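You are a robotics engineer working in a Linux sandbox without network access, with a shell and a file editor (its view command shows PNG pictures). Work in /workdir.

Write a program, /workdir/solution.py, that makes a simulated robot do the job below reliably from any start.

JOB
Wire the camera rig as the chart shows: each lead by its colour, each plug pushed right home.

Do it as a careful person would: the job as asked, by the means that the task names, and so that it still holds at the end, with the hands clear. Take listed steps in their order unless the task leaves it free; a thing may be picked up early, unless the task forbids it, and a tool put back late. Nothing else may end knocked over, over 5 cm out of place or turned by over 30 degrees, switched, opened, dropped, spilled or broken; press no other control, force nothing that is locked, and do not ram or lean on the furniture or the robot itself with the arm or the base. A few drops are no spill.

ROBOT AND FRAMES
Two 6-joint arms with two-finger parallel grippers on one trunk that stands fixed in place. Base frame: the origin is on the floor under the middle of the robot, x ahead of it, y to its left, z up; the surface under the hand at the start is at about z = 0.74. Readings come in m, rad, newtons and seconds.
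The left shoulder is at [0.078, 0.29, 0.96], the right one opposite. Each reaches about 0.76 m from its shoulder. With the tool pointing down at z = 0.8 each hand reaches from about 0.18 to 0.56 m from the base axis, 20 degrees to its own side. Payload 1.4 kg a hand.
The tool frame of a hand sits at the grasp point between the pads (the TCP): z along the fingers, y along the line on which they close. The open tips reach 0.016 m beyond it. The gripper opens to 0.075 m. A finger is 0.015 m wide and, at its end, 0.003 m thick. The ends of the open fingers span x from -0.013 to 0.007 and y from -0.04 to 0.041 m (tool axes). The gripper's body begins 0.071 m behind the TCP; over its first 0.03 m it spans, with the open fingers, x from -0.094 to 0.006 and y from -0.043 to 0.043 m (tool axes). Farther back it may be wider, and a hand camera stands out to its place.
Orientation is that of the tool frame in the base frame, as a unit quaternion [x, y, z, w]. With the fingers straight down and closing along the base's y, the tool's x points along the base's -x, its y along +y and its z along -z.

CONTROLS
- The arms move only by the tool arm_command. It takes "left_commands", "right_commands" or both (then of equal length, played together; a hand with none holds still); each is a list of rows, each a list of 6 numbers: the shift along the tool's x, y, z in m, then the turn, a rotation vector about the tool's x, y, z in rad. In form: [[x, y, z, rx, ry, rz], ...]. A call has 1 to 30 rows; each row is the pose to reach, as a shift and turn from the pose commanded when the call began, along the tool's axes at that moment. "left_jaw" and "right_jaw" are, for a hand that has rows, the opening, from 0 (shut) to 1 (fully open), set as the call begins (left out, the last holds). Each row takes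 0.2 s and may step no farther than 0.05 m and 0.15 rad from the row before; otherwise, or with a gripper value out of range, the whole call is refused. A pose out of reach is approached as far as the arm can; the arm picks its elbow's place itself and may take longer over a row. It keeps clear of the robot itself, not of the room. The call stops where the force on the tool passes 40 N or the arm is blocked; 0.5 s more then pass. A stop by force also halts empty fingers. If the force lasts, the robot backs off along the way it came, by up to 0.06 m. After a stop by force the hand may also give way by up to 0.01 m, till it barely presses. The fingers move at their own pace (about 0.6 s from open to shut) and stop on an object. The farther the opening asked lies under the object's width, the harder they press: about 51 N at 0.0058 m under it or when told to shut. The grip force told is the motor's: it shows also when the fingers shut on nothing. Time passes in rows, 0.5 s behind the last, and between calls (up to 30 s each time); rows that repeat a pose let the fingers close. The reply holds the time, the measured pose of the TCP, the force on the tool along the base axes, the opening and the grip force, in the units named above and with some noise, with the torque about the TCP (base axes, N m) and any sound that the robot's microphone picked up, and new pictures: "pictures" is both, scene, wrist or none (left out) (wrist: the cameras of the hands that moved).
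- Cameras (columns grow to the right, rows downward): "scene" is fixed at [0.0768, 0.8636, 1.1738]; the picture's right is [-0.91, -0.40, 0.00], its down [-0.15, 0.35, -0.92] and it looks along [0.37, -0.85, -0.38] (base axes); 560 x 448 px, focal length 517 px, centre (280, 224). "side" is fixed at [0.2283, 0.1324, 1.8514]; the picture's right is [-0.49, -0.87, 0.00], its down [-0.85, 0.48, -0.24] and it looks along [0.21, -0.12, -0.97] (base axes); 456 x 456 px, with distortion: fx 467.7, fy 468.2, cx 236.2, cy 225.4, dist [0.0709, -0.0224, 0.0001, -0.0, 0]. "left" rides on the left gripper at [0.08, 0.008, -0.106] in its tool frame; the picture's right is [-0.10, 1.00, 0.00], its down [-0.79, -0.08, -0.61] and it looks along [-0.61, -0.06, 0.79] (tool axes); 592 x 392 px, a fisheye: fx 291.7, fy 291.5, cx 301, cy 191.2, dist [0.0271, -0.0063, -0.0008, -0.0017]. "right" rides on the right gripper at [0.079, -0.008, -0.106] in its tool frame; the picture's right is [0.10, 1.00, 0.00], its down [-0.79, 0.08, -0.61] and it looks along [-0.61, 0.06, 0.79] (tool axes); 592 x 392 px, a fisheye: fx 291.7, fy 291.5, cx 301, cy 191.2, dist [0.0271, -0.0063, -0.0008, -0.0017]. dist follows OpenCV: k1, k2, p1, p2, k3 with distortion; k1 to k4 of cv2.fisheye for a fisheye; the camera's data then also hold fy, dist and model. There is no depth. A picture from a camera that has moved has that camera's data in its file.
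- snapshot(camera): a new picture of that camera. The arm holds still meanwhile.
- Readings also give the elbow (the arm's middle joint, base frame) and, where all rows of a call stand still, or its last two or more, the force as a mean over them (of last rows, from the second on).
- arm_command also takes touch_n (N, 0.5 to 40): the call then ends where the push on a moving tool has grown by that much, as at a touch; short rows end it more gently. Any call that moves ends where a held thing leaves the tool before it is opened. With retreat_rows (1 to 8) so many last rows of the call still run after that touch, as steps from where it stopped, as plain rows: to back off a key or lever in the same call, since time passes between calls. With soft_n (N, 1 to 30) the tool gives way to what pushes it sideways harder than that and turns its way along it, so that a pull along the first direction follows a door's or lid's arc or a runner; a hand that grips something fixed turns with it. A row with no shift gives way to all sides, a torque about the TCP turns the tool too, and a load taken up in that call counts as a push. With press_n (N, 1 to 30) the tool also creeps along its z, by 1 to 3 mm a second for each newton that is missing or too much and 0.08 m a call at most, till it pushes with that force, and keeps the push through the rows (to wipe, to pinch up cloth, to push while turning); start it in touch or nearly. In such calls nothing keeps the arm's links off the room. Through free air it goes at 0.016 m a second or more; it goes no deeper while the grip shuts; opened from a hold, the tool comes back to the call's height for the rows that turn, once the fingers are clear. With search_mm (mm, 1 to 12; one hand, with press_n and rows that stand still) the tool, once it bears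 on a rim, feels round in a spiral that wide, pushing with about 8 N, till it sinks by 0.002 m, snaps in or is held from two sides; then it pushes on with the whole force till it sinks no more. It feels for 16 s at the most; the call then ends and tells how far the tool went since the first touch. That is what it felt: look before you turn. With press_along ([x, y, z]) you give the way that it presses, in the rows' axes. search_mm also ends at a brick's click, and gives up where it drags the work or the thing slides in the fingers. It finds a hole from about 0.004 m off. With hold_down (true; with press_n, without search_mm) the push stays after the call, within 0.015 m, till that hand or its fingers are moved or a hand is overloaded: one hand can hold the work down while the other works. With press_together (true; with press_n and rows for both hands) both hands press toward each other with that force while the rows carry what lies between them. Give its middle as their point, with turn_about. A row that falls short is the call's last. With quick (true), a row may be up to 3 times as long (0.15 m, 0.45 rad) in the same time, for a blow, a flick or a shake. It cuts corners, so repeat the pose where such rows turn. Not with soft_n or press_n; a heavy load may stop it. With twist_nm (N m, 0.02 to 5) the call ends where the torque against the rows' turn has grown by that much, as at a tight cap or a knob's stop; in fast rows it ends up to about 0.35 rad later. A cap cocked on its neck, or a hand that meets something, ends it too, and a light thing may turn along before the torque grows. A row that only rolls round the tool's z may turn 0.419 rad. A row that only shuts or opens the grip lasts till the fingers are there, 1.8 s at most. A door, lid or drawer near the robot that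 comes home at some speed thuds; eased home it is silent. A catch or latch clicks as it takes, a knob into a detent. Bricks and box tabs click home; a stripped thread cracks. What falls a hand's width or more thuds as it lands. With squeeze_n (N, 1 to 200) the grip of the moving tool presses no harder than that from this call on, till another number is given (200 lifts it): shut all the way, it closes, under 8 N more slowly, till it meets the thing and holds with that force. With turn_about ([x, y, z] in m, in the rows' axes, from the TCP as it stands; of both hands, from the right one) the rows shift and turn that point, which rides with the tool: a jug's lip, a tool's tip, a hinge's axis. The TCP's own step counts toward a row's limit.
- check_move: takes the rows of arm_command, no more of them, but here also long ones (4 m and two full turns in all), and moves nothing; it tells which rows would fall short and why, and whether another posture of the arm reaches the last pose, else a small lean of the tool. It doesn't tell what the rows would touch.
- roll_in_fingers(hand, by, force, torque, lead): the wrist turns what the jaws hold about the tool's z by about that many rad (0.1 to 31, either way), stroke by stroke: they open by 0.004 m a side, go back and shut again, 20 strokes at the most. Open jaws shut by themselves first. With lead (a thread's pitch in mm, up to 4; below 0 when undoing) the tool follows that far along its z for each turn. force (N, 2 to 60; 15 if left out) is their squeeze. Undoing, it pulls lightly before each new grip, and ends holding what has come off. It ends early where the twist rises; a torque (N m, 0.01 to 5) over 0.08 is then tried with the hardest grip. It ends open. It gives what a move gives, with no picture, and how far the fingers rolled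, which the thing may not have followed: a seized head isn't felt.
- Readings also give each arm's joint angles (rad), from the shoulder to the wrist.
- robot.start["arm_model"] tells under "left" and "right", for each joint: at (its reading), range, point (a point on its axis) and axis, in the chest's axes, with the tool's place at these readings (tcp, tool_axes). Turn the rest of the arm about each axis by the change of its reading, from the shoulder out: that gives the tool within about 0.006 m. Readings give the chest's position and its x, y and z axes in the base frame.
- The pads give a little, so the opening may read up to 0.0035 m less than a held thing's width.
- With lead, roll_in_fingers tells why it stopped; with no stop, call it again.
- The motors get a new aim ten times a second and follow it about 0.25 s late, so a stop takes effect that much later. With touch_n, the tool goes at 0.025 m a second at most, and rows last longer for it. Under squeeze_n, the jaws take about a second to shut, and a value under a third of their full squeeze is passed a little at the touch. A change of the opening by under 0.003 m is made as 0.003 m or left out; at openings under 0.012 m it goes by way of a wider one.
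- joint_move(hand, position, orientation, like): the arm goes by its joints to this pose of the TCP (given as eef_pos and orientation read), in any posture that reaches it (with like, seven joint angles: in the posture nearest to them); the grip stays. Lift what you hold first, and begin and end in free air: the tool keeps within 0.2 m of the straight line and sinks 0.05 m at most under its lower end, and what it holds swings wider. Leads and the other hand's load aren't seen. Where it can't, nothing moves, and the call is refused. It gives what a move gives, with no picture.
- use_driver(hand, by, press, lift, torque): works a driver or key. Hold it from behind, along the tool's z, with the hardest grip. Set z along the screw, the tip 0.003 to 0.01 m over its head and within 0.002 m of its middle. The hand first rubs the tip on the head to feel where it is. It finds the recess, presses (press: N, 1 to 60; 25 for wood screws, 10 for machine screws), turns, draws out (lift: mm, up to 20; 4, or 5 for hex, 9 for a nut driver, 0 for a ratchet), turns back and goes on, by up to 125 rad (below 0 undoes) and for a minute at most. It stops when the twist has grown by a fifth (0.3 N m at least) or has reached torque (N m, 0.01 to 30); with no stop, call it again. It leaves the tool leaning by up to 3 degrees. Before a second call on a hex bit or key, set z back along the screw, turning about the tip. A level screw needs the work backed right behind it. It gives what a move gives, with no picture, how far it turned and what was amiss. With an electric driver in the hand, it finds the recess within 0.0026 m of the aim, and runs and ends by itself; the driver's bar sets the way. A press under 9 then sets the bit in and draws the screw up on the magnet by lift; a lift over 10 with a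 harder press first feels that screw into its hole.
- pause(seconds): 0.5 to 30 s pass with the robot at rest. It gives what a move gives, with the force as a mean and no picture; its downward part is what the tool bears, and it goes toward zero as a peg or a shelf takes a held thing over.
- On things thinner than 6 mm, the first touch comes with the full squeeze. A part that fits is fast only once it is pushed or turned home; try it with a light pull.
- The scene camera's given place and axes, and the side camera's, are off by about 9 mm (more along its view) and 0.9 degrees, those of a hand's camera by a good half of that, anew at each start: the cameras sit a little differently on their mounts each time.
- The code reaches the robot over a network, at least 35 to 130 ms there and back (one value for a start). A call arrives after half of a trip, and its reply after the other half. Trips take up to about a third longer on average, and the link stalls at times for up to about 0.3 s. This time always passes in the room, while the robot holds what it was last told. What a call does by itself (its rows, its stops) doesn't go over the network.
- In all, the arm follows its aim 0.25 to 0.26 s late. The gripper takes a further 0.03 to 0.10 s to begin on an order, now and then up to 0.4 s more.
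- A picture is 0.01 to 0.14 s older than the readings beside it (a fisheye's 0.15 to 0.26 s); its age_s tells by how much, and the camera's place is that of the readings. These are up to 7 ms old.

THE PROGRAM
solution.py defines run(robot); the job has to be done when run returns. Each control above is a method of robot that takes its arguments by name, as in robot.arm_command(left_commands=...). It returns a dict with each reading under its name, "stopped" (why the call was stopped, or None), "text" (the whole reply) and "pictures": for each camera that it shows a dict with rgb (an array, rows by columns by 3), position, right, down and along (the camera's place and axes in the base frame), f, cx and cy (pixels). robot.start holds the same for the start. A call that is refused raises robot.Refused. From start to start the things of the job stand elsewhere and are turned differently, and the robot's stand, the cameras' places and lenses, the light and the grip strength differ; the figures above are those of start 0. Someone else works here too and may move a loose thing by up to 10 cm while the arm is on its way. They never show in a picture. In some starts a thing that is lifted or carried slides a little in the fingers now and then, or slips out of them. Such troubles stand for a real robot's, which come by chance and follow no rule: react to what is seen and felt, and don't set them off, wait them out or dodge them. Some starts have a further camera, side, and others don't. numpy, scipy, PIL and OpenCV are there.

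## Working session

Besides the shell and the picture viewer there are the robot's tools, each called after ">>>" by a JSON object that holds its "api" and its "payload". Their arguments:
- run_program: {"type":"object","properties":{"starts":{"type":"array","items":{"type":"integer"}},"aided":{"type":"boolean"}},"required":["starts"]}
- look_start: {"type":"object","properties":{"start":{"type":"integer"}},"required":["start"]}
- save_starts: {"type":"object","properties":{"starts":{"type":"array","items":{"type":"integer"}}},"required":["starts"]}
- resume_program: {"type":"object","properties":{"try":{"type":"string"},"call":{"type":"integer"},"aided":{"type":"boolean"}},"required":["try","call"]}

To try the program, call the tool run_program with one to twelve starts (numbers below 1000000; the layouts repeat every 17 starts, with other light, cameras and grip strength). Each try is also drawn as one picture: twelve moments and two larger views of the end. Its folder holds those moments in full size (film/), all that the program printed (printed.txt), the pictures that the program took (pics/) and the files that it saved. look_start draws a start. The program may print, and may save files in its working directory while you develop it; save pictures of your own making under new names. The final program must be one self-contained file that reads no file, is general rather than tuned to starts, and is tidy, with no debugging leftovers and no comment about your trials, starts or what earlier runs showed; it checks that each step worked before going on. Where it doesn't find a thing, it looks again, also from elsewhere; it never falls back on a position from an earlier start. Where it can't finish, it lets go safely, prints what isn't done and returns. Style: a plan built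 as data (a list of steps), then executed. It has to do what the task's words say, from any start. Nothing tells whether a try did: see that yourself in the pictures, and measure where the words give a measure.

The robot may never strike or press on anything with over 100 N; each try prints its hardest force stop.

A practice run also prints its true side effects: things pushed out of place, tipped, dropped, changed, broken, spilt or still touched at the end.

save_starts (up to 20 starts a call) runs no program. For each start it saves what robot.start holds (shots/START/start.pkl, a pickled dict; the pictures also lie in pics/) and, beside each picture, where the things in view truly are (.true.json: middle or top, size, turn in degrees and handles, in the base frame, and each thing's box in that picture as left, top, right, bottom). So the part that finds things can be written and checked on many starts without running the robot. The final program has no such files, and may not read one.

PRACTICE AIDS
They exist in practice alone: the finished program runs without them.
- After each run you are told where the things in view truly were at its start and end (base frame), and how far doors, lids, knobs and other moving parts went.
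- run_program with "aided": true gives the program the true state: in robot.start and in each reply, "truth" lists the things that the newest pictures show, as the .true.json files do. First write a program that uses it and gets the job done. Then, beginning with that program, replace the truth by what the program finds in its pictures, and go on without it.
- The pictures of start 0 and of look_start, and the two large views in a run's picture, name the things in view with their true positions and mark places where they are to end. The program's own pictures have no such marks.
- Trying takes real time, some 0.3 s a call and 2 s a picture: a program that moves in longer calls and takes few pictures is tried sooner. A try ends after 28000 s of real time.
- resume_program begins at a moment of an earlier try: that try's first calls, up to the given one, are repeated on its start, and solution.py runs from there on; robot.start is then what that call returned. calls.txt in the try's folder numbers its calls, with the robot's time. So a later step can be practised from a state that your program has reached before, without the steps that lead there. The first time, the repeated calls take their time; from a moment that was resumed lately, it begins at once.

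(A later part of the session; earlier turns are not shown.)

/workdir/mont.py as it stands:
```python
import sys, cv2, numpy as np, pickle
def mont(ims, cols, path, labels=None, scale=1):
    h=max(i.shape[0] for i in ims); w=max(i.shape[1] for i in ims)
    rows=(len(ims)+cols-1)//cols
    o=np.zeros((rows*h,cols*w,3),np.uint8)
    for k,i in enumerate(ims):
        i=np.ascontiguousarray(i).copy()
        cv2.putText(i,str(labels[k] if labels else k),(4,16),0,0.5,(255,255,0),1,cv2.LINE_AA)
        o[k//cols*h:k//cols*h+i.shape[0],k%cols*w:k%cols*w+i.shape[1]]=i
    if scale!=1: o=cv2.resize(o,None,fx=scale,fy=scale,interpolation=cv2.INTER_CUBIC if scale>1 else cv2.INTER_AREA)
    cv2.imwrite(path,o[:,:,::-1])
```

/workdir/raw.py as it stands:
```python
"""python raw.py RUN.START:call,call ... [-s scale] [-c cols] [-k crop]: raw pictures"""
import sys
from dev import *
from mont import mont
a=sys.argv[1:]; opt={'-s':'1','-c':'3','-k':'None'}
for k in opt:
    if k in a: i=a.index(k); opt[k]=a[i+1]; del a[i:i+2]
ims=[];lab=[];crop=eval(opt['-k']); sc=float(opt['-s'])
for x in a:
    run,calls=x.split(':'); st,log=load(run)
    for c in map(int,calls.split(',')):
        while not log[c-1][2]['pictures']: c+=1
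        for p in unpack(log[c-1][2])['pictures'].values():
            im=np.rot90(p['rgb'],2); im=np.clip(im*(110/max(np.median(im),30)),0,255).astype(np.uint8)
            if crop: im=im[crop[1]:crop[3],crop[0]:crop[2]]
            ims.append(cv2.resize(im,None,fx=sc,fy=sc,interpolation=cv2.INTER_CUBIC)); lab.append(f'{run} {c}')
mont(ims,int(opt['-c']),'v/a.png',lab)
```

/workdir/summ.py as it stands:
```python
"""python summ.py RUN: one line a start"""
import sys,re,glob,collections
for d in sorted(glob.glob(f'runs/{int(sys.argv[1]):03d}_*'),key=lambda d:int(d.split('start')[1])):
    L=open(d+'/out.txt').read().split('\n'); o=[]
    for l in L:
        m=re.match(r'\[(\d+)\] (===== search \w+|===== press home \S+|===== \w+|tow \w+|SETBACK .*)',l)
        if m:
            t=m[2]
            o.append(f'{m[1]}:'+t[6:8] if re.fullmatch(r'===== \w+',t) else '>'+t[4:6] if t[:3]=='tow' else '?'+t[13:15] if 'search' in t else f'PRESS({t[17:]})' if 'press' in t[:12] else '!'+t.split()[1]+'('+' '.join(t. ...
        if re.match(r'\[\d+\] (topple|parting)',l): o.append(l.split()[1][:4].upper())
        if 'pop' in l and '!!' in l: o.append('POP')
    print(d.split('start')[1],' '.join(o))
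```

>>> {"api": "run_program", "payload": {"starts": [1,4,5,6,9,11,21,22,23,26,28,8], "aided": true}}

```text
start 1: the program ran to its end; ended at 861 s after 347 calls; force stops 0; side effects: none; picture: runs/027_start1/film.png
truly, at the start (base frame, m): white lead middle [0.356, 0.372, 0.743]; white plug middle [0.467, 0.418, 0.747], turned -79.0 degrees; white plug middle [0.477, 0.369, 0.747], turned -79.0 degrees; red lead middle [0.296, 0.201, 0.743]; red plug middle [0.408, 0.24, 0.746], turned -83.0 degrees; red plug middle [0.414, 0.191, 0.746], turned -83.0 degrees; green lead middle [0.4, 0.06, 0.743]; green plug middle [0.485, 0.144, 0.746], turned -58.0 degrees; green plug middle [0.512, 0.101, 0.746], turned -58.0 degrees; yellow lead middle [0.381, 0.009, 0.746]; yellow plug middle [0.501, 0.019, 0.746], turned -98.0 degrees; yellow plug middle [0.494, -0.031, 0.746], turned -98.0 degrees; purple lead middle [0.248, -0.063, 0.743]; purple plug middle [0.354, -0.004, 0.746], turned -73.0 degrees; purple plug middle [0.369, -0.052, 0.746], turned -73.0 degrees; black lead middle [0.398, -0.204, 0.743]
truly, at the end (base frame, m): white lead middle [0.41, 0.339, 0.762]; white plug middle [0.525, 0.385, 0.782], turned -90.0 degrees; white plug middle [0.525, 0.295, 0.781], turned -90.0 degrees; red lead middle [0.411, 0.182, 0.763]; red plug middle [0.523, 0.245, 0.782], turned -90.0 degrees; red plug middle [0.523, 0.121, 0.781], turned -90.0 degrees; green lead middle [0.416, 0.105, 0.762]; green plug middle [0.523, 0.195, 0.781], turned -90.0 degrees; green plug middle [0.523, 0.016, 0.781], turned -90.0 degrees; yellow lead middle [0.415, -0.017, 0.766]; yellow plug middle [0.525, 0.079, 0.781], turned -89.0 degrees; yellow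 plug middle [0.525, -0.098, 0.781], turned -90.0 degrees; purple lead middle [0.42, -0.093, 0.762]; purple plug middle [0.525, -0.026, 0.781], turned -89.0 degrees; purple plug middle [0.525, -0.143, 0.781], turned -90.0 degrees; black lead middle [0.409, -0.229, 0.761]
347 calls 0 setbacks; All plugs are in.

start 4: the program ran to its end; ended at 888 s after 376 calls; force stops 0; side effects: none; picture: runs/027_start4/film.png
truly, at the start (base frame, m): white lead middle [0.302, 0.376, 0.743]; white plug middle [0.422, 0.372, 0.747], turned -103.0 degrees; white plug middle [0.411, 0.324, 0.747], turned -105.0 degrees; red lead middle [0.355, 0.296, 0.743]; red plug middle [0.472, 0.271, 0.746], turned -115.0 degrees; red plug middle [0.451, 0.226, 0.746], turned -115.0 degrees; green lead middle [0.384, 0.157, 0.743]; green plug middle [0.503, 0.152, 0.746], turned -105.0 degrees; green plug middle [0.49, 0.103, 0.746], turned -105.0 degrees; yellow lead middle [0.377, -0.041, 0.743]; yellow plug middle [0.474, 0.031, 0.746], turned -65.0 degrees; yellow plug middle [0.496, -0.014, 0.746], turned -66.0 degrees; purple lead middle [0.308, -0.127, 0.745]; purple plug middle [0.428, -0.135, 0.746], turned 88.0 degrees; purple plug middle [0.409, -0.177, 0.747], turned 57.0 degrees; black lead middle [0.279, -0.226, 0.743]
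truly, at the end (base frame, m): white lead middle [0.41, 0.339, 0.762]; white plug middle [0.525, 0.385, 0.782], turned -90.0 degrees; white plug middle [0.525, 0.295, 0.781], turned -90.0 degrees; red lead middle [0.411, 0.182, 0.763]; red plug middle [0.523, 0.245, 0.781], turned -90.0 degrees; red plug middle [0.523, 0.121, 0.782], turned -90.0 degrees; green lead middle [0.416, 0.105, 0.762]; green plug middle [0.523, 0.195, 0.781], turned -90.0 degrees; green plug middle [0.523, 0.016, 0.781], turned -90.0 degrees; yellow lead middle [0.416, -0.009, 0.761]; yellow plug middle [0.525, 0.079, 0.781], turned -90.0 degrees; yellow plug middle [0.525, -0.098, 0.781], turned -91.0 degrees; purple lead middle [0.411, -0.079, 0.765]; purple plug middle [0.525, -0.143, 0.781], turned 90.0 degrees; purple plug middle [0.525, -0.026, 0.781], turned 89.0 degrees; black lead middle [0.409, -0.228, 0.763]
376 calls 7 setbacks; All plugs are in.

start 5: the program ran to its end; ended at 785 s after 328 calls; force stops 0; side effects: none; picture: runs/027_start5/film.png
truly, at the start (base frame, m): white lead middle [0.332, 0.391, 0.743]; white plug middle [0.446, 0.351, 0.747], turned -121.0 degrees; white plug middle [0.42, 0.308, 0.747], turned -121.0 degrees; red lead middle [0.382, 0.144, 0.745]; red plug middle [0.459, 0.237, 0.746], turned -52.0 degrees; red plug middle [0.487, 0.195, 0.746], turned -52.0 degrees; green lead middle [0.358, 0.105, 0.743]; green plug middle [0.479, 0.1, 0.746], turned -101.0 degrees; green plug middle [0.465, 0.068, 0.746], turned -93.0 degrees; yellow lead middle [0.305, -0.049, 0.743]; yellow plug middle [0.411, 0.011, 0.746], turned -72.0 degrees; yellow plug middle [0.426, -0.037, 0.746], turned -72.0 degrees; purple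 lead middle [0.394, -0.079, 0.743]; purple plug middle [0.511, -0.036, 0.746], turned -95.0 degrees; purple plug middle [0.507, -0.086, 0.746], turned -95.0 degrees; black lead middle [0.313, -0.25, 0.743]
truly, at the end (base frame, m): white lead middle [0.41, 0.339, 0.762]; white plug middle [0.525, 0.385, 0.781], turned -90.0 degrees; white plug middle [0.525, 0.295, 0.782], turned -90.0 degrees; red lead middle [0.411, 0.183, 0.763]; red plug middle [0.523, 0.245, 0.782], turned -90.0 degrees; red plug middle [0.523, 0.121, 0.781], turned -90.0 degrees; green lead middle [0.416, 0.105, 0.762]; green plug middle [0.523, 0.195, 0.781], turned -90.0 degrees; green plug middle [0.523, 0.016, 0.781], turned -90.0 degrees; yellow lead middle [0.416, -0.01, 0.762]; yellow plug middle [0.525, 0.079, 0.781], turned -90.0 degrees; yellow plug middle [0.525, -0.098, 0.781], turned -90.0 degrees; purple lead middle [0.413, -0.1, 0.761]; purple plug middle [0.525, -0.026, 0.781], turned -90.0 degrees; purple plug middle [0.525, -0.143, 0.781], turned -90.0 degrees; black lead middle [0.409, -0.228, 0.761]
328 calls 0 setbacks; All plugs are in.

start 6: the program ran to its end; ended at 1100 s after 438 calls; force stops 0; side effects: none; picture: runs/027_start6/film.png
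truly, at the start (base frame, m): white lead middle [0.382, 0.366, 0.743]; white plug middle [0.503, 0.366, 0.747], turned -102.0 degrees; white plug middle [0.492, 0.317, 0.747], turned -102.0 degrees; red lead middle [0.363, 0.26, 0.743]; red plug middle [0.482, 0.25, 0.746], turned -107.0 degrees; red plug middle [0.467, 0.202, 0.746], turned -107.0 degrees; green lead middle [0.337, 0.05, 0.743]; green plug middle [0.431, 0.123, 0.746], turned -66.0 degrees; green plug middle [0.452, 0.078, 0.746], turned -65.0 degrees; yellow lead middle [0.279, 0.023, 0.746]; yellow plug middle [0.397, 0.013, 0.747], turned -106.0 degrees; yellow plug middle [0.385, -0.042, 0.746], turned -114.0 degrees; purple lead middle [0.382, -0.143, 0.747]; purple plug middle [0.472, -0.075, 0.747], turned 133.0 degrees; purple plug middle [0.497, -0.112, 0.746], turned 102.0 degrees; black lead middle [0.392, -0.214, 0.744]
truly, at the end (base frame, m): white lead middle [0.41, 0.339, 0.762]; white plug middle [0.525, 0.385, 0.782], turned -90.0 degrees; white plug middle [0.525, 0.295, 0.781], turned -90.0 degrees; red lead middle [0.411, 0.181, 0.762]; red plug middle [0.523, 0.245, 0.781], turned -90.0 degrees; red plug middle [0.523, 0.121, 0.781], turned -90.0 degrees; green lead middle [0.42, 0.087, 0.764]; green plug middle [0.523, 0.194, 0.781], turned -90.0 degrees; green plug middle [0.523, 0.016, 0.781], turned -90.0 degrees; yellow lead middle [0.425, -0.01, 0.764]; yellow plug middle [0.526, 0.079, 0.781], turned -90.0 degrees; yellow plug middle [0.525, -0.098, 0.781], turned -91.0 degrees; purple lead middle [0.412, -0.092, 0.763]; purple plug middle [0.525, -0.143, 0.781], turned 90.0 degrees; purple plug middle [0.525, -0.026, 0.781], turned 90.0 degrees; black lead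 middle [0.418, -0.193, 0.764]
438 calls 3 setbacks; All plugs are in.

start 9: the program ran to its end; ended at 725 s after 312 calls; force stops 0; side effects: none; picture: runs/027_start9/film.png
truly, at the start (base frame, m): white lead middle [0.37, 0.228, 0.744]; white plug middle [0.472, 0.293, 0.747], turned -71.0 degrees; white plug middle [0.489, 0.246, 0.747], turned -70.0 degrees; red lead middle [0.387, 0.188, 0.743]; red plug middle [0.509, 0.192, 0.746], turned -103.0 degrees; red plug middle [0.493, 0.142, 0.746], turned -97.0 degrees; green lead middle [0.332, 0.078, 0.743]; green plug middle [0.449, 0.053, 0.746], turned -114.0 degrees; green plug middle [0.429, 0.008, 0.746], turned -114.0 degrees; yellow lead middle [0.285, -0.032, 0.743]; yellow plug middle [0.404, -0.053, 0.746], turned -112.0 degrees; yellow plug middle [0.386, -0.099, 0.746], turned -112.0 degrees; purple lead middle [0.371, -0.128, 0.743]; purple plug middle [0.491, -0.143, 0.746], turned -110.0 degrees; purple plug middle [0.474, -0.19, 0.746], turned -110.0 degrees; black lead middle [0.371, -0.327, 0.743]
truly, at the end (base frame, m): white lead middle [0.419, 0.207, 0.765]; white plug middle [0.525, 0.285, 0.782], turned -90.0 degrees; white plug middle [0.525, 0.195, 0.782], turned -90.0 degrees; red lead middle [0.413, 0.097, 0.763]; red plug middle [0.523, 0.145, 0.781], turned -90.0 degrees; red plug middle [0.523, 0.021, 0.781], turned -90.0 degrees; green lead middle [0.416, 0.005, 0.762]; green plug middle [0.523, 0.095, 0.781], turned -90.0 degrees; green plug middle [0.523, -0.084, 0.781], turned -90.0 degrees; yellow lead middle [0.416, -0.11, 0.762]; yellow plug middle [0.525, -0.021, 0.781], turned -90.0 degrees; yellow plug middle [0.525, -0.198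, 0.781], turned -90.0 degrees; purple lead middle [0.411, -0.187, 0.761]; purple plug middle [0.525, -0.126, 0.781], turned -90.0 degrees; purple plug middle [0.525, -0.243, 0.781], turned -90.0 degrees; black lead middle [0.409, -0.328, 0.763]
312 calls 2 setbacks; All plugs are in.

start 11: the program ran to its end; ended at 1192 s after 485 calls; force stops 0; side effects: none; picture: runs/027_start11/film.png
truly, at the start (base frame, m): white lead middle [0.32, 0.342, 0.744]; white plug middle [0.438, 0.364, 0.747], turned -91.0 degrees; white plug middle [0.438, 0.32, 0.747], turned -89.0 degrees; red lead middle [0.35, 0.287, 0.744]; red plug middle [0.467, 0.268, 0.746], turned -109.0 degrees; red plug middle [0.45, 0.222, 0.746], turned -111.0 degrees; green lead middle [0.353, 0.099, 0.743]; green plug middle [0.458, 0.155, 0.746], turned -74.0 degrees; green plug middle [0.471, 0.106, 0.746], turned -74.0 degrees; yellow lead middle [0.342, 0.013, 0.743]; yellow plug middle [0.462, 0.022, 0.746], turned -98.0 degrees; yellow plug middle [0.456, -0.028, 0.746], turned -98.0 degrees; purple lead middle [0.358, -0.085, 0.743]; purple plug middle [0.476, -0.115, 0.746], turned -116.0 degrees; purple plug middle [0.454, -0.16, 0.746], turned -116.0 degrees; black lead middle [0.362, -0.274, 0.743]
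truly, at the end (base frame, m): white lead middle [0.352, 0.286, 0.743]; white plug middle [0.433, 0.371, 0.747], turned -62.0 degrees; white plug middle [0.468, 0.329, 0.747], turned -55.0 degrees; red lead middle [0.391, 0.169, 0.752]; red plug middle [0.46, 0.291, 0.746], turned -50.0 degrees; red plug middle [0.523, 0.121, 0.781], turned -91.0 degrees; green lead middle [0.416, 0.105, 0.763]; green plug middle [0.523, 0.195, 0.781], turned -90.0 degrees; green plug middle [0.523, 0.016, 0.781], turned -90.0 degrees; yellow lead middle [0.431, -0.012, 0.765]; yellow plug middle [0.525, -0.098, 0.781], turned -91.0 degrees; yellow plug middle [0.526, 0.079, 0.781], turned -90.0 degrees; purple lead middle [0.412, -0.073, 0.762]; purple plug middle [0.525, -0.026, 0.781], turned -90.0 degrees; purple plug middle [0.525, -0.143, 0.781], turned -90.0 degrees; black lead middle [0.409, -0.229, 0.761]
485 calls 6 setbacks; Not plugged in: RECORDER/CAM A, RECORDER/LAN, NETWORK/LAN

start 21: the program ran to its end; ended at 880 s after 374 calls; force stops 0; side effects: none; picture: runs/027_start21/film.png
truly, at the start (base frame, m): white lead middle [0.302, 0.376, 0.743]; white plug middle [0.422, 0.372, 0.747], turned -103.0 degrees; white plug middle [0.411, 0.324, 0.747], turned -105.0 degrees; red lead middle [0.355, 0.296, 0.743]; red plug middle [0.472, 0.271, 0.746], turned -115.0 degrees; red plug middle [0.451, 0.226, 0.746], turned -115.0 degrees; green lead middle [0.384, 0.157, 0.743]; green plug middle [0.503, 0.152, 0.746], turned -105.0 degrees; green plug middle [0.49, 0.103, 0.746], turned -105.0 degrees; yellow lead middle [0.377, -0.041, 0.743]; yellow plug middle [0.474, 0.031, 0.746], turned -65.0 degrees; yellow plug middle [0.496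, -0.014, 0.746], turned -66.0 degrees; purple lead middle [0.308, -0.127, 0.745]; purple plug middle [0.428, -0.135, 0.746], turned 88.0 degrees; purple plug middle [0.409, -0.177, 0.747], turned 57.0 degrees; black lead middle [0.279, -0.226, 0.743]
truly, at the end (base frame, m): white lead middle [0.41, 0.339, 0.763]; white plug middle [0.525, 0.385, 0.782], turned -90.0 degrees; white plug middle [0.525, 0.295, 0.782], turned -90.0 degrees; red lead middle [0.411, 0.182, 0.762]; red plug middle [0.523, 0.245, 0.781], turned -90.0 degrees; red plug middle [0.523, 0.121, 0.781], turned -90.0 degrees; green lead middle [0.416, 0.105, 0.762]; green plug middle [0.523, 0.195, 0.781], turned -90.0 degrees; green plug middle [0.523, 0.016, 0.781], turned -90.0 degrees; yellow lead middle [0.416, -0.01, 0.763]; yellow plug middle [0.525, 0.079, 0.781], turned -90.0 degrees; yellow plug middle [0.525, -0.098, 0.781], turned -90.0 degrees; purple lead middle [0.414, -0.076, 0.759]; purple plug middle [0.525, -0.143, 0.781], turned 90.0 degrees; purple plug middle [0.525, -0.026, 0.781], turned 90.0 degrees; black lead middle [0.409, -0.228, 0.761]
374 calls 4 setbacks; All plugs are in.

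start 22: the program ran to its end; ended at 858 s after 370 calls; force stops 0; side effects: none; picture: runs/027_start22/film.png
truly, at the start (base frame, m): white lead middle [0.332, 0.391, 0.743]; white plug middle [0.446, 0.351, 0.747], turned -121.0 degrees; white plug middle [0.42, 0.308, 0.747], turned -121.0 degrees; red lead middle [0.382, 0.144, 0.745]; red plug middle [0.459, 0.237, 0.746], turned -52.0 degrees; red plug middle [0.487, 0.195, 0.746], turned -52.0 degrees; green lead middle [0.358, 0.105, 0.743]; green plug middle [0.479, 0.1, 0.746], turned -101.0 degrees; green plug middle [0.465, 0.068, 0.746], turned -93.0 degrees; yellow lead middle [0.305, -0.049, 0.743]; yellow plug middle [0.411, 0.011, 0.746], turned -72.0 degrees; yellow plug middle [0.426, -0.037, 0.746], turned -72.0 degrees; purple lead middle [0.394, -0.079, 0.743]; purple plug middle [0.511, -0.036, 0.746], turned -95.0 degrees; purple plug middle [0.507, -0.086, 0.746], turned -95.0 degrees; black lead middle [0.313, -0.25, 0.743]
truly, at the end (base frame, m): white lead middle [0.41, 0.339, 0.763]; white plug middle [0.525, 0.385, 0.782], turned -90.0 degrees; white plug middle [0.525, 0.295, 0.782], turned -90.0 degrees; red lead middle [0.411, 0.183, 0.762]; red plug middle [0.523, 0.245, 0.781], turned -90.0 degrees; red plug middle [0.523, 0.121, 0.782], turned -90.0 degrees; green lead middle [0.416, 0.105, 0.762]; green plug middle [0.523, 0.195, 0.781], turned -90.0 degrees; green plug middle [0.523, 0.016, 0.781], turned -90.0 degrees; yellow lead middle [0.416, -0.011, 0.762]; yellow plug middle [0.525, 0.079, 0.781], turned -89.0 degrees; yellow plug middle [0.525, -0.098, 0.781], turned -90.0 degrees; purple lead middle [0.413, -0.101, 0.761];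 purple plug middle [0.525, -0.026, 0.781], turned -90.0 degrees; purple plug middle [0.525, -0.143, 0.781], turned -90.0 degrees; black lead middle [0.409, -0.228, 0.761]
370 calls 1 setbacks; All plugs are in.

start 23: the program ran to its end; ended at 820 s after 334 calls; force stops 0; side effects: none; picture: runs/027_start23/film.png
truly, at the start (base frame, m): white lead middle [0.382, 0.366, 0.743]; white plug middle [0.502, 0.366, 0.747], turned -102.0 degrees; white plug middle [0.492, 0.317, 0.747], turned -102.0 degrees; red lead middle [0.363, 0.26, 0.743]; red plug middle [0.482, 0.25, 0.746], turned -107.0 degrees; red plug middle [0.467, 0.202, 0.746], turned -107.0 degrees; green lead middle [0.337, 0.051, 0.743]; green plug middle [0.431, 0.124, 0.746], turned -66.0 degrees; green plug middle [0.452, 0.078, 0.746], turned -65.0 degrees; yellow lead middle [0.279, 0.023, 0.746]; yellow plug middle [0.397, 0.013, 0.747], turned -106.0 degrees; yellow plug middle [0.385, -0.042, 0.746], turned -114.0 degrees; purple lead middle [0.382, -0.143, 0.747]; purple plug middle [0.472, -0.074, 0.747], turned 133.0 degrees; purple plug middle [0.497, -0.111, 0.746], turned 102.0 degrees; black lead middle [0.392, -0.214, 0.744]
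truly, at the end (base frame, m): white lead middle [0.41, 0.339, 0.761]; white plug middle [0.525, 0.385, 0.781], turned -90.0 degrees; white plug middle [0.525, 0.295, 0.781], turned -90.0 degrees; red lead middle [0.411, 0.182, 0.763]; red plug middle [0.523, 0.245, 0.781], turned -90.0 degrees; red plug middle [0.523, 0.121, 0.781], turned -90.0 degrees; green lead middle [0.419, 0.087, 0.763]; green plug middle [0.523, 0.195, 0.781], turned -90.0 degrees; green plug middle [0.523, 0.016, 0.781], turned -90.0 degrees; yellow lead middle [0.424, -0.01, 0.764]; yellow plug middle [0.525, 0.079, 0.781], turned -89.0 degrees; yellow plug middle [0.525, -0.098, 0.781], turned -91.0 degrees; purple lead middle [0.412, -0.092, 0.763]; purple plug middle [0.525, -0.143, 0.781], turned 90.0 degrees; purple plug middle [0.525, -0.026, 0.781], turned 90.0 degrees; black lead middle [0.419, -0.193, 0.765]
334 calls 0 setbacks; All plugs are in.

start 26: the program ran to its end; ended at 944 s after 395 calls; force stops 1, the hardest at 40 N; side effects: none; picture: runs/027_start26/film.png
truly, at the start (base frame, m): white lead middle [0.37, 0.228, 0.744]; white plug middle [0.472, 0.293, 0.747], turned -71.0 degrees; white plug middle [0.489, 0.246, 0.747], turned -70.0 degrees; red lead middle [0.387, 0.188, 0.743]; red plug middle [0.509, 0.192, 0.746], turned -103.0 degrees; red plug middle [0.493, 0.142, 0.746], turned -97.0 degrees; green lead middle [0.332, 0.078, 0.743]; green plug middle [0.449, 0.053, 0.746], turned -114.0 degrees; green plug middle [0.429, 0.008, 0.746], turned -114.0 degrees; yellow lead middle [0.285, -0.032, 0.743]; yellow plug middle [0.404, -0.053, 0.746], turned -112.0 degrees; yellow plug middle [0.386, -0.099, 0.746], turned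 -112.0 degrees; purple lead middle [0.371, -0.128, 0.743]; purple plug middle [0.491, -0.143, 0.746], turned -110.0 degrees; purple plug middle [0.474, -0.19, 0.746], turned -110.0 degrees; black lead middle [0.371, -0.327, 0.743]
truly, at the end (base frame, m): white lead middle [0.406, 0.216, 0.759]; white plug middle [0.525, 0.284, 0.781], turned -89.0 degrees; white plug middle [0.43, 0.271, 0.751], turned -33.0 degrees; red lead middle [0.414, 0.1, 0.763]; red plug middle [0.523, 0.145, 0.781], turned -90.0 degrees; red plug middle [0.523, 0.021, 0.781], turned -90.0 degrees; green lead middle [0.416, 0.005, 0.762]; green plug middle [0.523, 0.095, 0.781], turned -90.0 degrees; green plug middle [0.523, -0.084, 0.781], turned -90.0 degrees; yellow lead middle [0.416, -0.11, 0.762]; yellow plug middle [0.525, -0.021, 0.781], turned -90.0 degrees; yellow plug middle [0.525, -0.198, 0.781], turned -90.0 degrees; purple lead middle [0.411, -0.187, 0.761]; purple plug middle [0.525, -0.126, 0.781], turned -90.0 degrees; purple plug middle [0.525, -0.243, 0.781], turned -90.0 degrees; black lead middle [0.409, -0.328, 0.762]
395 calls 8 setbacks; Not plugged in: RECORDER/LAN

start 28: the program ran to its end; ended at 1010 s after 435 calls; force stops 1, the hardest at 40 N; side effects: none; picture: runs/027_start28/film.png
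truly, at the start (base frame, m): white lead middle [0.32, 0.342, 0.744]; white plug middle [0.438, 0.364, 0.747], turned -91.0 degrees; white plug middle [0.438, 0.32, 0.747], turned -89.0 degrees; red lead middle [0.35, 0.287, 0.744]; red plug middle [0.467, 0.268, 0.746], turned -109.0 degrees; red plug middle [0.45, 0.222, 0.746], turned -111.0 degrees; green lead middle [0.353, 0.099, 0.743]; green plug middle [0.458, 0.155, 0.746], turned -74.0 degrees; green plug middle [0.471, 0.106, 0.746], turned -74.0 degrees; yellow lead middle [0.342, 0.013, 0.743]; yellow plug middle [0.462, 0.022, 0.746], turned -98.0 degrees; yellow plug middle [0.456, -0.028, 0.746], turned -98.0 degrees; purple lead middle [0.358, -0.085, 0.743]; purple plug middle [0.476, -0.115, 0.746], turned -116.0 degrees; purple plug middle [0.454, -0.16, 0.746], turned -116.0 degrees; black lead middle [0.362, -0.274, 0.743]
truly, at the end (base frame, m): white lead middle [0.41, 0.339, 0.763]; white plug middle [0.525, 0.385, 0.782], turned -90.0 degrees; white plug middle [0.525, 0.295, 0.782], turned -90.0 degrees; red lead middle [0.411, 0.184, 0.764]; red plug middle [0.523, 0.245, 0.782], turned -90.0 degrees; red plug middle [0.523, 0.121, 0.781], turned -92.0 degrees; green lead middle [0.416, 0.105, 0.763]; green plug middle [0.523, 0.195, 0.782], turned -90.0 degrees; green plug middle [0.523, 0.016, 0.781], turned -90.0 degrees; yellow lead middle [0.416, -0.012, 0.762]; yellow plug middle [0.525, 0.079, 0.781], turned -90.0 degrees; yellow plug middle [0.525, -0.098, 0.781], turned -90.0 degrees; purple lead middle [0.411, -0.085, 0.761]; purple plug middle [0.525, -0.026, 0.781], turned -90.0 degrees; purple plug middle [0.525, -0.143, 0.781], turned -90.0 degrees; black lead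 middle [0.409, -0.227, 0.763]
435 calls 1 setbacks; All plugs are in.

start 8: the program ran to its end; ended at 1292 s after 489 calls; force stops 0; side effects: none; picture: runs/027_start8/film.png
truly, at the start (base frame, m): white lead middle [0.39, 0.445, 0.743]; white plug middle [0.51, 0.448, 0.747], turned -101.0 degrees; white plug middle [0.501, 0.399, 0.747], turned -101.0 degrees; red lead middle [0.303, 0.25, 0.744]; red plug middle [0.422, 0.281, 0.746], turned -85.0 degrees; red plug middle [0.416, 0.237, 0.746], turned -83.0 degrees; green lead middle [0.362, 0.211, 0.743]; green plug middle [0.48, 0.178, 0.746], turned -120.0 degrees; green plug middle [0.449, 0.136, 0.746], turned -108.0 degrees; yellow lead middle [0.327, 0.005, 0.744]; yellow plug middle [0.447, 0.042, 0.746], turned -82.0 degrees; yellow plug middle [0.442, -0.011, 0.746], turned -83.0 degrees; purple lead middle [0.315, -0.054, 0.744]; purple plug middle [0.433, -0.049, 0.746], turned -101.0 degrees; purple plug middle [0.429, -0.101, 0.746], turned -100.0 degrees; black lead middle [0.291, -0.33, 0.743]
truly, at the end (base frame, m): white lead middle [0.39, 0.445, 0.743]; white plug middle [0.51, 0.448, 0.747], turned -101.0 degrees; white plug middle [0.501, 0.399, 0.747], turned -101.0 degrees; red lead middle [0.301, 0.253, 0.744]; red plug middle [0.422, 0.281, 0.746], turned -85.0 degrees; red plug middle [0.409, 0.259, 0.746], turned -72.0 degrees; green lead middle [0.355, 0.223, 0.743]; green plug middle [0.466, 0.204, 0.746], turned -114.0 degrees; green plug middle [0.456, 0.144, 0.746], turned -117.0 degrees; yellow lead middle [0.43, -0.021, 0.768]; yellow plug middle [0.525, 0.079, 0.781], turned -90.0 degrees; yellow plug middle [0.525, -0.098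, 0.781], turned -91.0 degrees; purple lead middle [0.426, -0.088, 0.758]; purple plug middle [0.525, -0.026, 0.781], turned -89.0 degrees; purple plug middle [0.525, -0.143, 0.781], turned -91.0 degrees; black lead middle [0.418, -0.26, 0.762]
489 calls 10 setbacks; Not plugged in: SUPPLY/LAMP, CAMERA B/DATA, RECORDER/CAM B, CAMERA A/DATA, RECORDER/CAM A, RECORDER/LAN, NETWORK/LAN
```

```bash
cd /workdir && python summ.py 27 && python an6.py 27
```

```text
1 20:or 34:or >or 45:or 59:bl 73:bl >bl 84:bl 99:pu >ye 111:pu >ye 123:pu 140:pu >ye 151:pu 169:ye >gr 180:ye >gr 191:ye 207:ye 226:gr >re 237:gr 252:gr 266:re 281:re 298:wh 324:wh
4 20:or 34:or 48:bl >pu 59:bl >pu 70:bl 88:bl 102:pu >ye 115:pu >ye 126:pu 140:pu >pu PART PART PART PART !pick(the hand) ?pu 151:pu >pu PART !pick(the hand) 157:pu >pu !pick(the hand) 163:pu >pu !pick(the hand) 169:pu >pu !pick(the hand) 175:pu >pu !pick(the hand) 181:pu >pu !pick(the hand) 187:ye >gr 200:ye 215:ye 232:gr >re 245:gr 261:gr 277:re 293:re 311:wh 327:wh 345:pu >pu PART 357:pu PART
5 20:or 34:or 49:bl 63:bl 77:pu >ye 91:pu >ye ?pu 105:pu >pu 116:pu 131:pu 147:ye >gr 160:ye >gr 171:ye >gr 182:ye 198:ye 213:gr >re 224:gr >re 235:gr 249:gr 264:re 279:re 293:wh 308:wh
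6 20:or 34:or 49:bl >bl 60:bl 75:bl 89:pu >ye 100:pu ?wh 119:pu 135:ye >gr 146:ye >gr 157:ye 173:ye >gr 186:ye >ye 197:ye >gr ?ye 214:ye >ye !pick(plug alone) 225:ye >ye 236:ye >gr 247:ye >gr 258:ye >ye !pick(plug alone) 266:ye >ye 277:ye 291:gr >re 302:gr >re 313:gr 327:gr 345:re 360:re 375:wh 393:wh !insert(go in) 419:wh
8 20:or >bl 31:or >bl 43:or >bl 55:or >bl 66:or >bl 77:or 91:or >bl 102:or >bl 113:or >bl 124:or >bl 136:or >bl 147:or >or !pick(plug alone) 155:or >or !pick(plug alone) 163:or >or !pick(plug alone) 171:or >or !pick(plug alone) 179:or >or !pick(plug alone) 187:or >or !pick(plug alone) 195:or >or !pick(plug alone) 203:bl 218:bl 233:pu >ye 244:pu 260:pu 275:ye 292:ye >ye PART PART PART PART !pick(plug alone) 306:ye >ye PART POP 326:pu >ye !pick(the hand) 332:pu >ye ?pu 359:pu 361:pu >ye ?pu 405:ye PART !pick(the hand) 412:ye >pu 427:pu >ye 440:pu 454:ye >gr ?re 469:ye
9 19:or 34:or 48:bl 62:bl !pick(the plug) 72:bl >bl 83:bl 100:pu 114:pu 132:ye 153:ye 177:gr 193:gr 207:re 221:re >wh 232:re >re 243:re 258:wh !insert(the fingers) 279:wh 293:wh
11 20:or >bl 31:or >or 42:or 58:or 73:bl >bl 85:bl >pu 96:bl 111:bl !pick(the plug) 121:bl >bl 132:bl 146:pu >ye 159:pu >ye 170:pu 184:pu >ye PART 197:pu 213:ye >ye !pick(plug alone) 224:ye >ye 237:ye 253:ye 271:gr >re 282:gr 297:gr 311:re 326:re >wh 337:re >wh 348:re >wh 359:re >wh 370:re >re !pick(the hand) 376:re !approach(it was) ?re ?re 432:wh !pick(the plug) 443:wh >wh 454:re >wh 465:re >re !pick(plug alone) 474:re >re
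21 20:or 34:or 51:bl >pu 62:bl 77:bl 91:pu >ye 104:pu >ye 115:pu 130:pu >pu PART !pick(the hand) ?pu 138:pu >pu PART !pick(plug alone) 147:pu >pu !pick(plug alone) 156:pu >pu 169:pu >pu PART !pick(plug alone) 179:pu >pu PART 191:pu 207:ye >gr 218:ye 235:ye 250:gr >re 262:gr 276:gr >gr 288:gr 302:re 316:re 331:wh 353:wh
22 20:or 34:or !insert(the fingers) 71:or 86:bl 100:bl 114:pu >ye 127:pu >ye 138:pu 153:pu 170:ye >gr 181:ye >gr 192:ye >gr 203:ye 219:ye 233:gr >re 244:gr >re 255:gr 269:gr 283:re 297:re 312:wh 328:wh PRESS(NETWORK/LAN)
23 20:or 35:or 50:bl >bl 61:bl 76:bl 90:pu >ye 101:pu 115:pu 130:ye >gr 141:ye >gr 152:ye 168:ye >gr 181:ye >ye 192:ye 208:gr >re 219:gr >re 230:gr 245:gr 259:re 273:re 287:wh 302:wh >wh 313:wh
26 20:or 34:or 48:bl 62:bl 80:pu 97:pu 111:ye 127:ye 142:gr 158:gr 173:re 187:re >wh 199:re >re 210:re 224:wh !insert(go in) 254:wh 268:wh !carry(the fingers) 280:wh !carry(the fingers) 293:wh !pick(the hand) 300:wh >wh 312:wh PART !carry(the fingers) 325:wh !carry(the fingers) 338:wh !pick(the hand) 346:wh >wh 358:wh >wh PART 369:wh !pick(the hand) 376:wh >wh
28 20:or >bl 31:or >or 42:or 56:or >or 67:or 82:bl >bl 93:bl >pu 104:bl 118:bl 135:pu >ye 148:pu >ye 159:pu 173:pu >ye 186:pu 205:ye >ye !pick(plug alone) 216:ye >ye 230:ye 258:ye 277:gr >re 288:gr 302:gr 319:re 333:re >wh 344:re >wh 355:re >wh 366:re >wh 377:re >wh 388:re 402:wh 416:wh
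1 ye(-23,18,-8)>(-68,102) m(-30,-32) | ye(-30,-32,-8)>(-92,8) m(-71,102) | ye(-73,-2,16)>(-62,26) m(-74,100) | gr(-39,154,32)>(-56,190) m(-12,112) | gr(-12,112,32)>(-56,132) m(-56,189) | re(-109,194,7)>(-56,242) m(-115,243)
4 pu(-97,-134,-2)>(-98,-102) m(-118,-182) | pu(-119,-183,-33)>(-122,-155) m(-101,-103) | ye(-52,38,24)>(-56,74) m(-29,-7) | ye(-29,-7,24)>(-56,41) m(-60,74) | gr(-33,101,-15)>(-68,133) m(-20,149) | re(-73,221,-24)>(-104,265) m(-52,266)
5 ye(-115,17,18)>(-128,49) m(-100,-30) | ye(-100,-31,18)>(-110,5) m(-127,44) | gr(-43,98,-11)>(-56,130) m(-58,69) | gr(-58,126,-2)>(-86,198) m(-58,69) | gr(-58,69,-4)>(-80,117) m(-89,193) | re(-67,248,37)>(-56,296) m(-39,206) | re(-36,205,27)>(-62,253) m(-60,295)
6 ye(-142,-45,-24)>(-140,-13) m(-129,11) | gr(-93,131,23)>(-98,163) m(-73,86) | gr(-71,87,25)>(-86,119) m(-101,163) | gr(-135,125,79)>(-116,169) m(-94,118) | gr(-119,136,55)>(-98,172) m(-82,136) | gr(-126,131,52)>(-92,171) m(-91,134)X | gr(-102,172,51)>(-116,196) m(-74,159) | re(-41,247,-17)>(-56,287) m(-56,199) | re(-56,199,-17)>(-56,243) m(-58,282)
8 bl(-130,-264,39)>(-56,-228) m(-161,-225) | bl(-148,-205,40)>(-86,-169) m(-59,-229) | bl(-38,-210,43)>(-56,-190) m(-87,-171) | bl(-87,-169,37)>(-92,-141) m(-53,-176) | bl(-69,-189,54)>(-56,-165) m(-96,-137) | bl(-94,-184,73)>(-56,-188) m(-120,-201) | bl(-67,-189,61)>(-56,-173) m(-119,-203) | bl(-80,-186,82)>(-56,-174) m(-137,-201) | bl(-84,-172,82)>(-56,-216) m(-143,-193)X | bl(-142,-195,87)>(-92,-183) m(-67,-205) | ye(-83,-8,7)>(-56,20) m(-78,45) | ye(-79,-2,22)>(-92,34) m(-80,52) | ye(-77,40,39)>(-116,116) m(-56,32) | pu(-122,125,89)>(-134,145) m(-96,-102) | ye(-136,126,50)>(-140,142) m(-56,32) | gr(-44,172,-30)>(-56,200) m(-68,139)
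9 wh(-40,348,38)>(-56,368) m(-55,399) | re(-8,302,6)>(-56,330) m(-29,242)
11 bl(-43,-294,2)>(-98,-262) m(-43,-243) | pu(-72,-164,-26)>(-86,-136) m(-50,-120) | ye(-62,22,-8)>(-62,58) m(-69,-28) | ye(-69,-28,-8)>(-74,16) m(-63,56) | ye(-74,14,8)>(-110,58) m(-63,56)X | re(-74,218,-21)>(-92,246) m(-56,264) | wh(-92,305,29)>(-92,333) m(-87,369) | wh(-76,303,18)>(-116,335) m(-87,366) | wh(-87,289,12)>(-56,317) m(-89,368) | wh(-62,317,20)>(-104,349) m(-89,368) | wh(-79,314,32)>(-56,342) m(-94,377)
21 pu(-119,-182,-32)>(-140,-154) m(-97,-134) | ye(-52,38,24)>(-56,74) m(-29,-7) | ye(-28,-7,23)>(-56,41) m(-57,73) | gr(-33,101,-15)>(-62,133) m(-20,149) | re(-73,221,-24)>(-86,249) m(-52,266)
22 gr(-18,155,15)>(-68,-345) m(-58,68)X | ye(-115,17,18)>(-128,49) m(-100,-30) | ye(-100,-31,18)>(-122,1) m(-129,46) | gr(-43,98,-11)>(-56,130) m(-57,69) | gr(-58,129,-1)>(-86,197) m(-58,69) | gr(-58,69,-4)>(-80,117) m(-89,192) | re(-67,248,37)>(-56,292) m(-39,206) | re(-36,205,26)>(-86,233) m(-59,292)
23 ye(-142,-45,-24)>(-140,-13) m(-129,10) | gr(-93,132,23)>(-98,164) m(-73,86) | gr(-73,86,23)>(-86,118) m(-104,164) | gr(-138,124,80)>(-122,172) m(-93,118) | re(-41,246,-17)>(-56,286) m(-56,199) | re(-56,199,-17)>(-68,239) m(-58,284)
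26 wh(-40,348,38)>(-56,368) m(-54,400) | re(-8,304,8)>(-56,350) m(-29,242)
28 bl(-43,-294,2)>(-86,-262) m(-43,-243) | pu(-72,-164,-26)>(-86,-136) m(-50,-119) | ye(-62,22,-8)>(-62,58) m(-69,-28) | ye(-69,-28,-7)>(-68,16) m(-66,56) | ye(-67,13,8)>(-110,61) m(-65,56)X | re(-74,217,-21)>(-104,257) m(-56,264) | wh(-93,307,26)>(-92,335) m(-86,366) | wh(-77,312,20)>(-116,344) m(-87,366) | wh(-88,303,17)>(-56,331) m(-88,369) | wh(-57,328,23)>(-62,300) m(-89,373) | wh(-64,302,16)>(-56,330) m(-90,374)
```

```bash
cd /workdir && python raw.py 27.8:19,31,43,55,66,77,91,102,147 -c 3 -s 1
```

```text
(no output)
```

View /workdir/v/a.png

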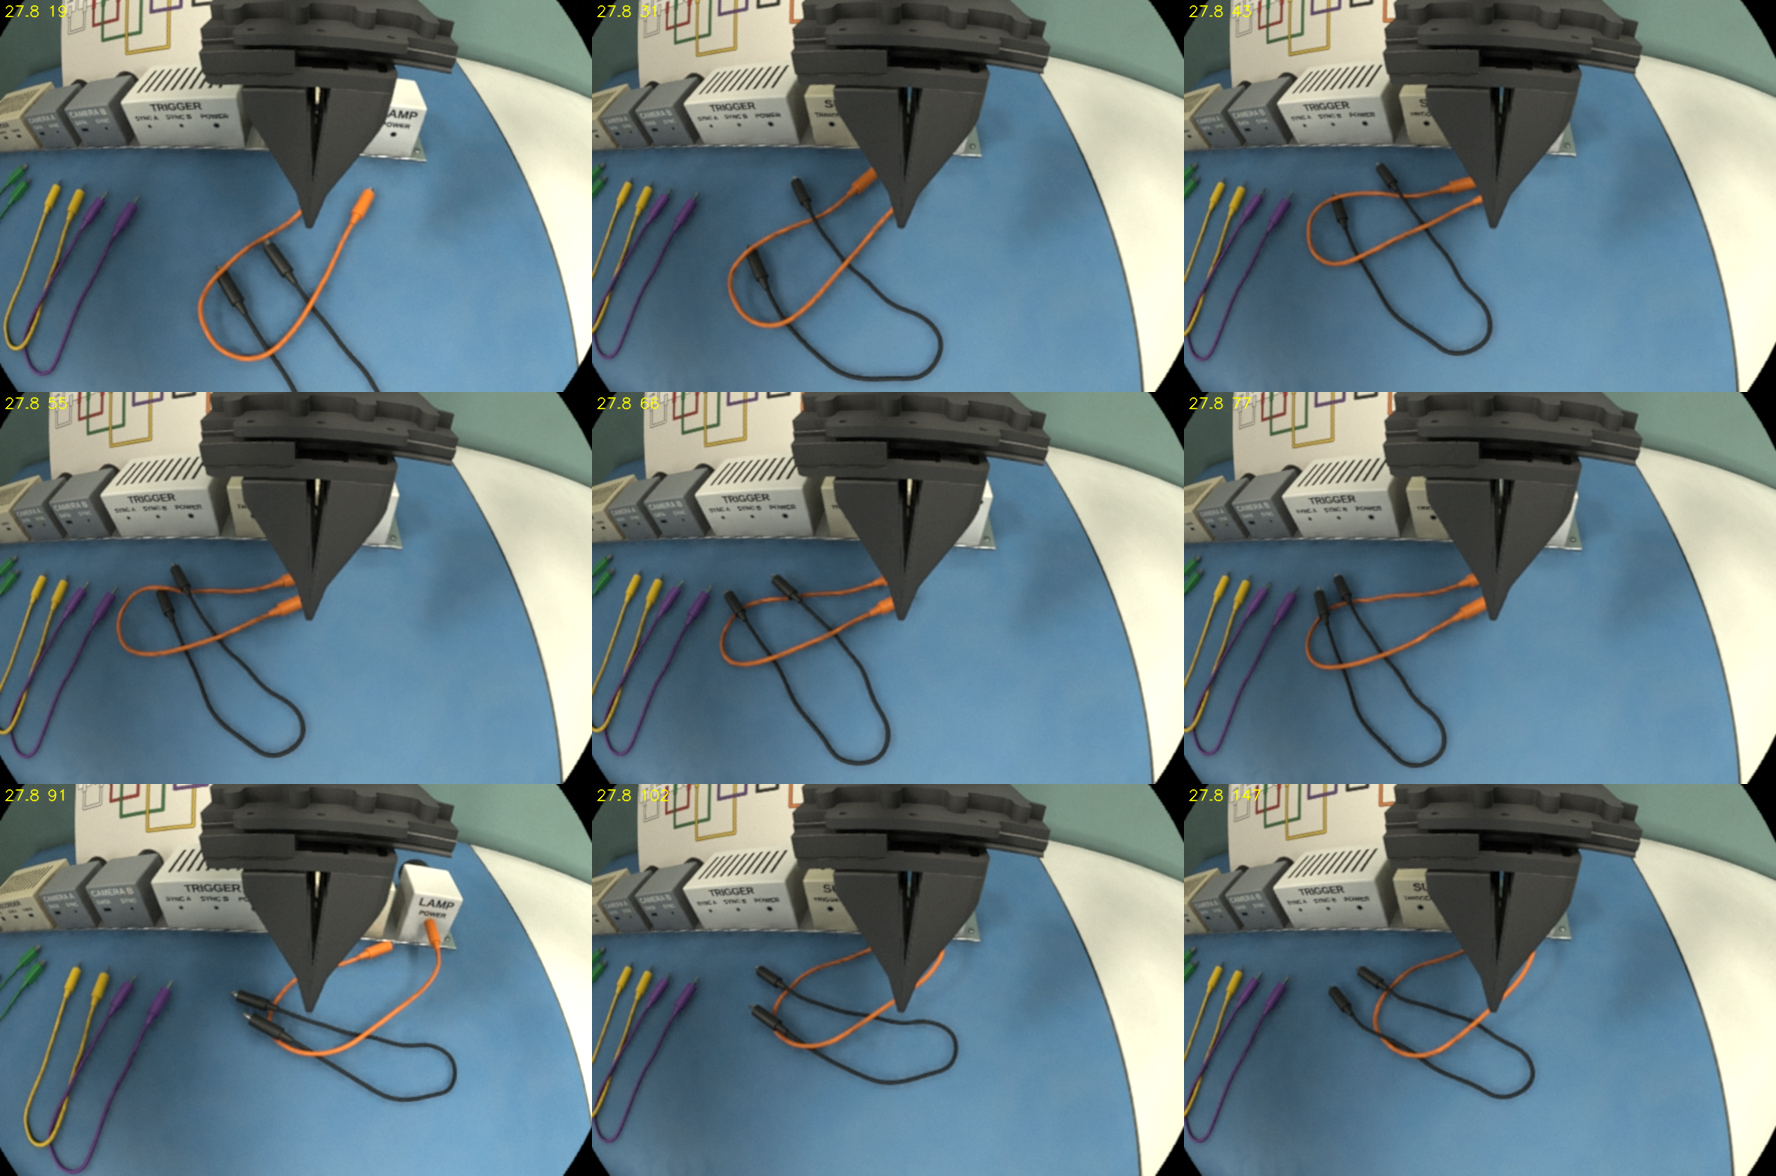

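```bash
cd /workdir && python raw.py 27.11:310,325,336,347,358,369 27.28:332,387,415 -c 3 -s 1
```

```text
(no output)
```

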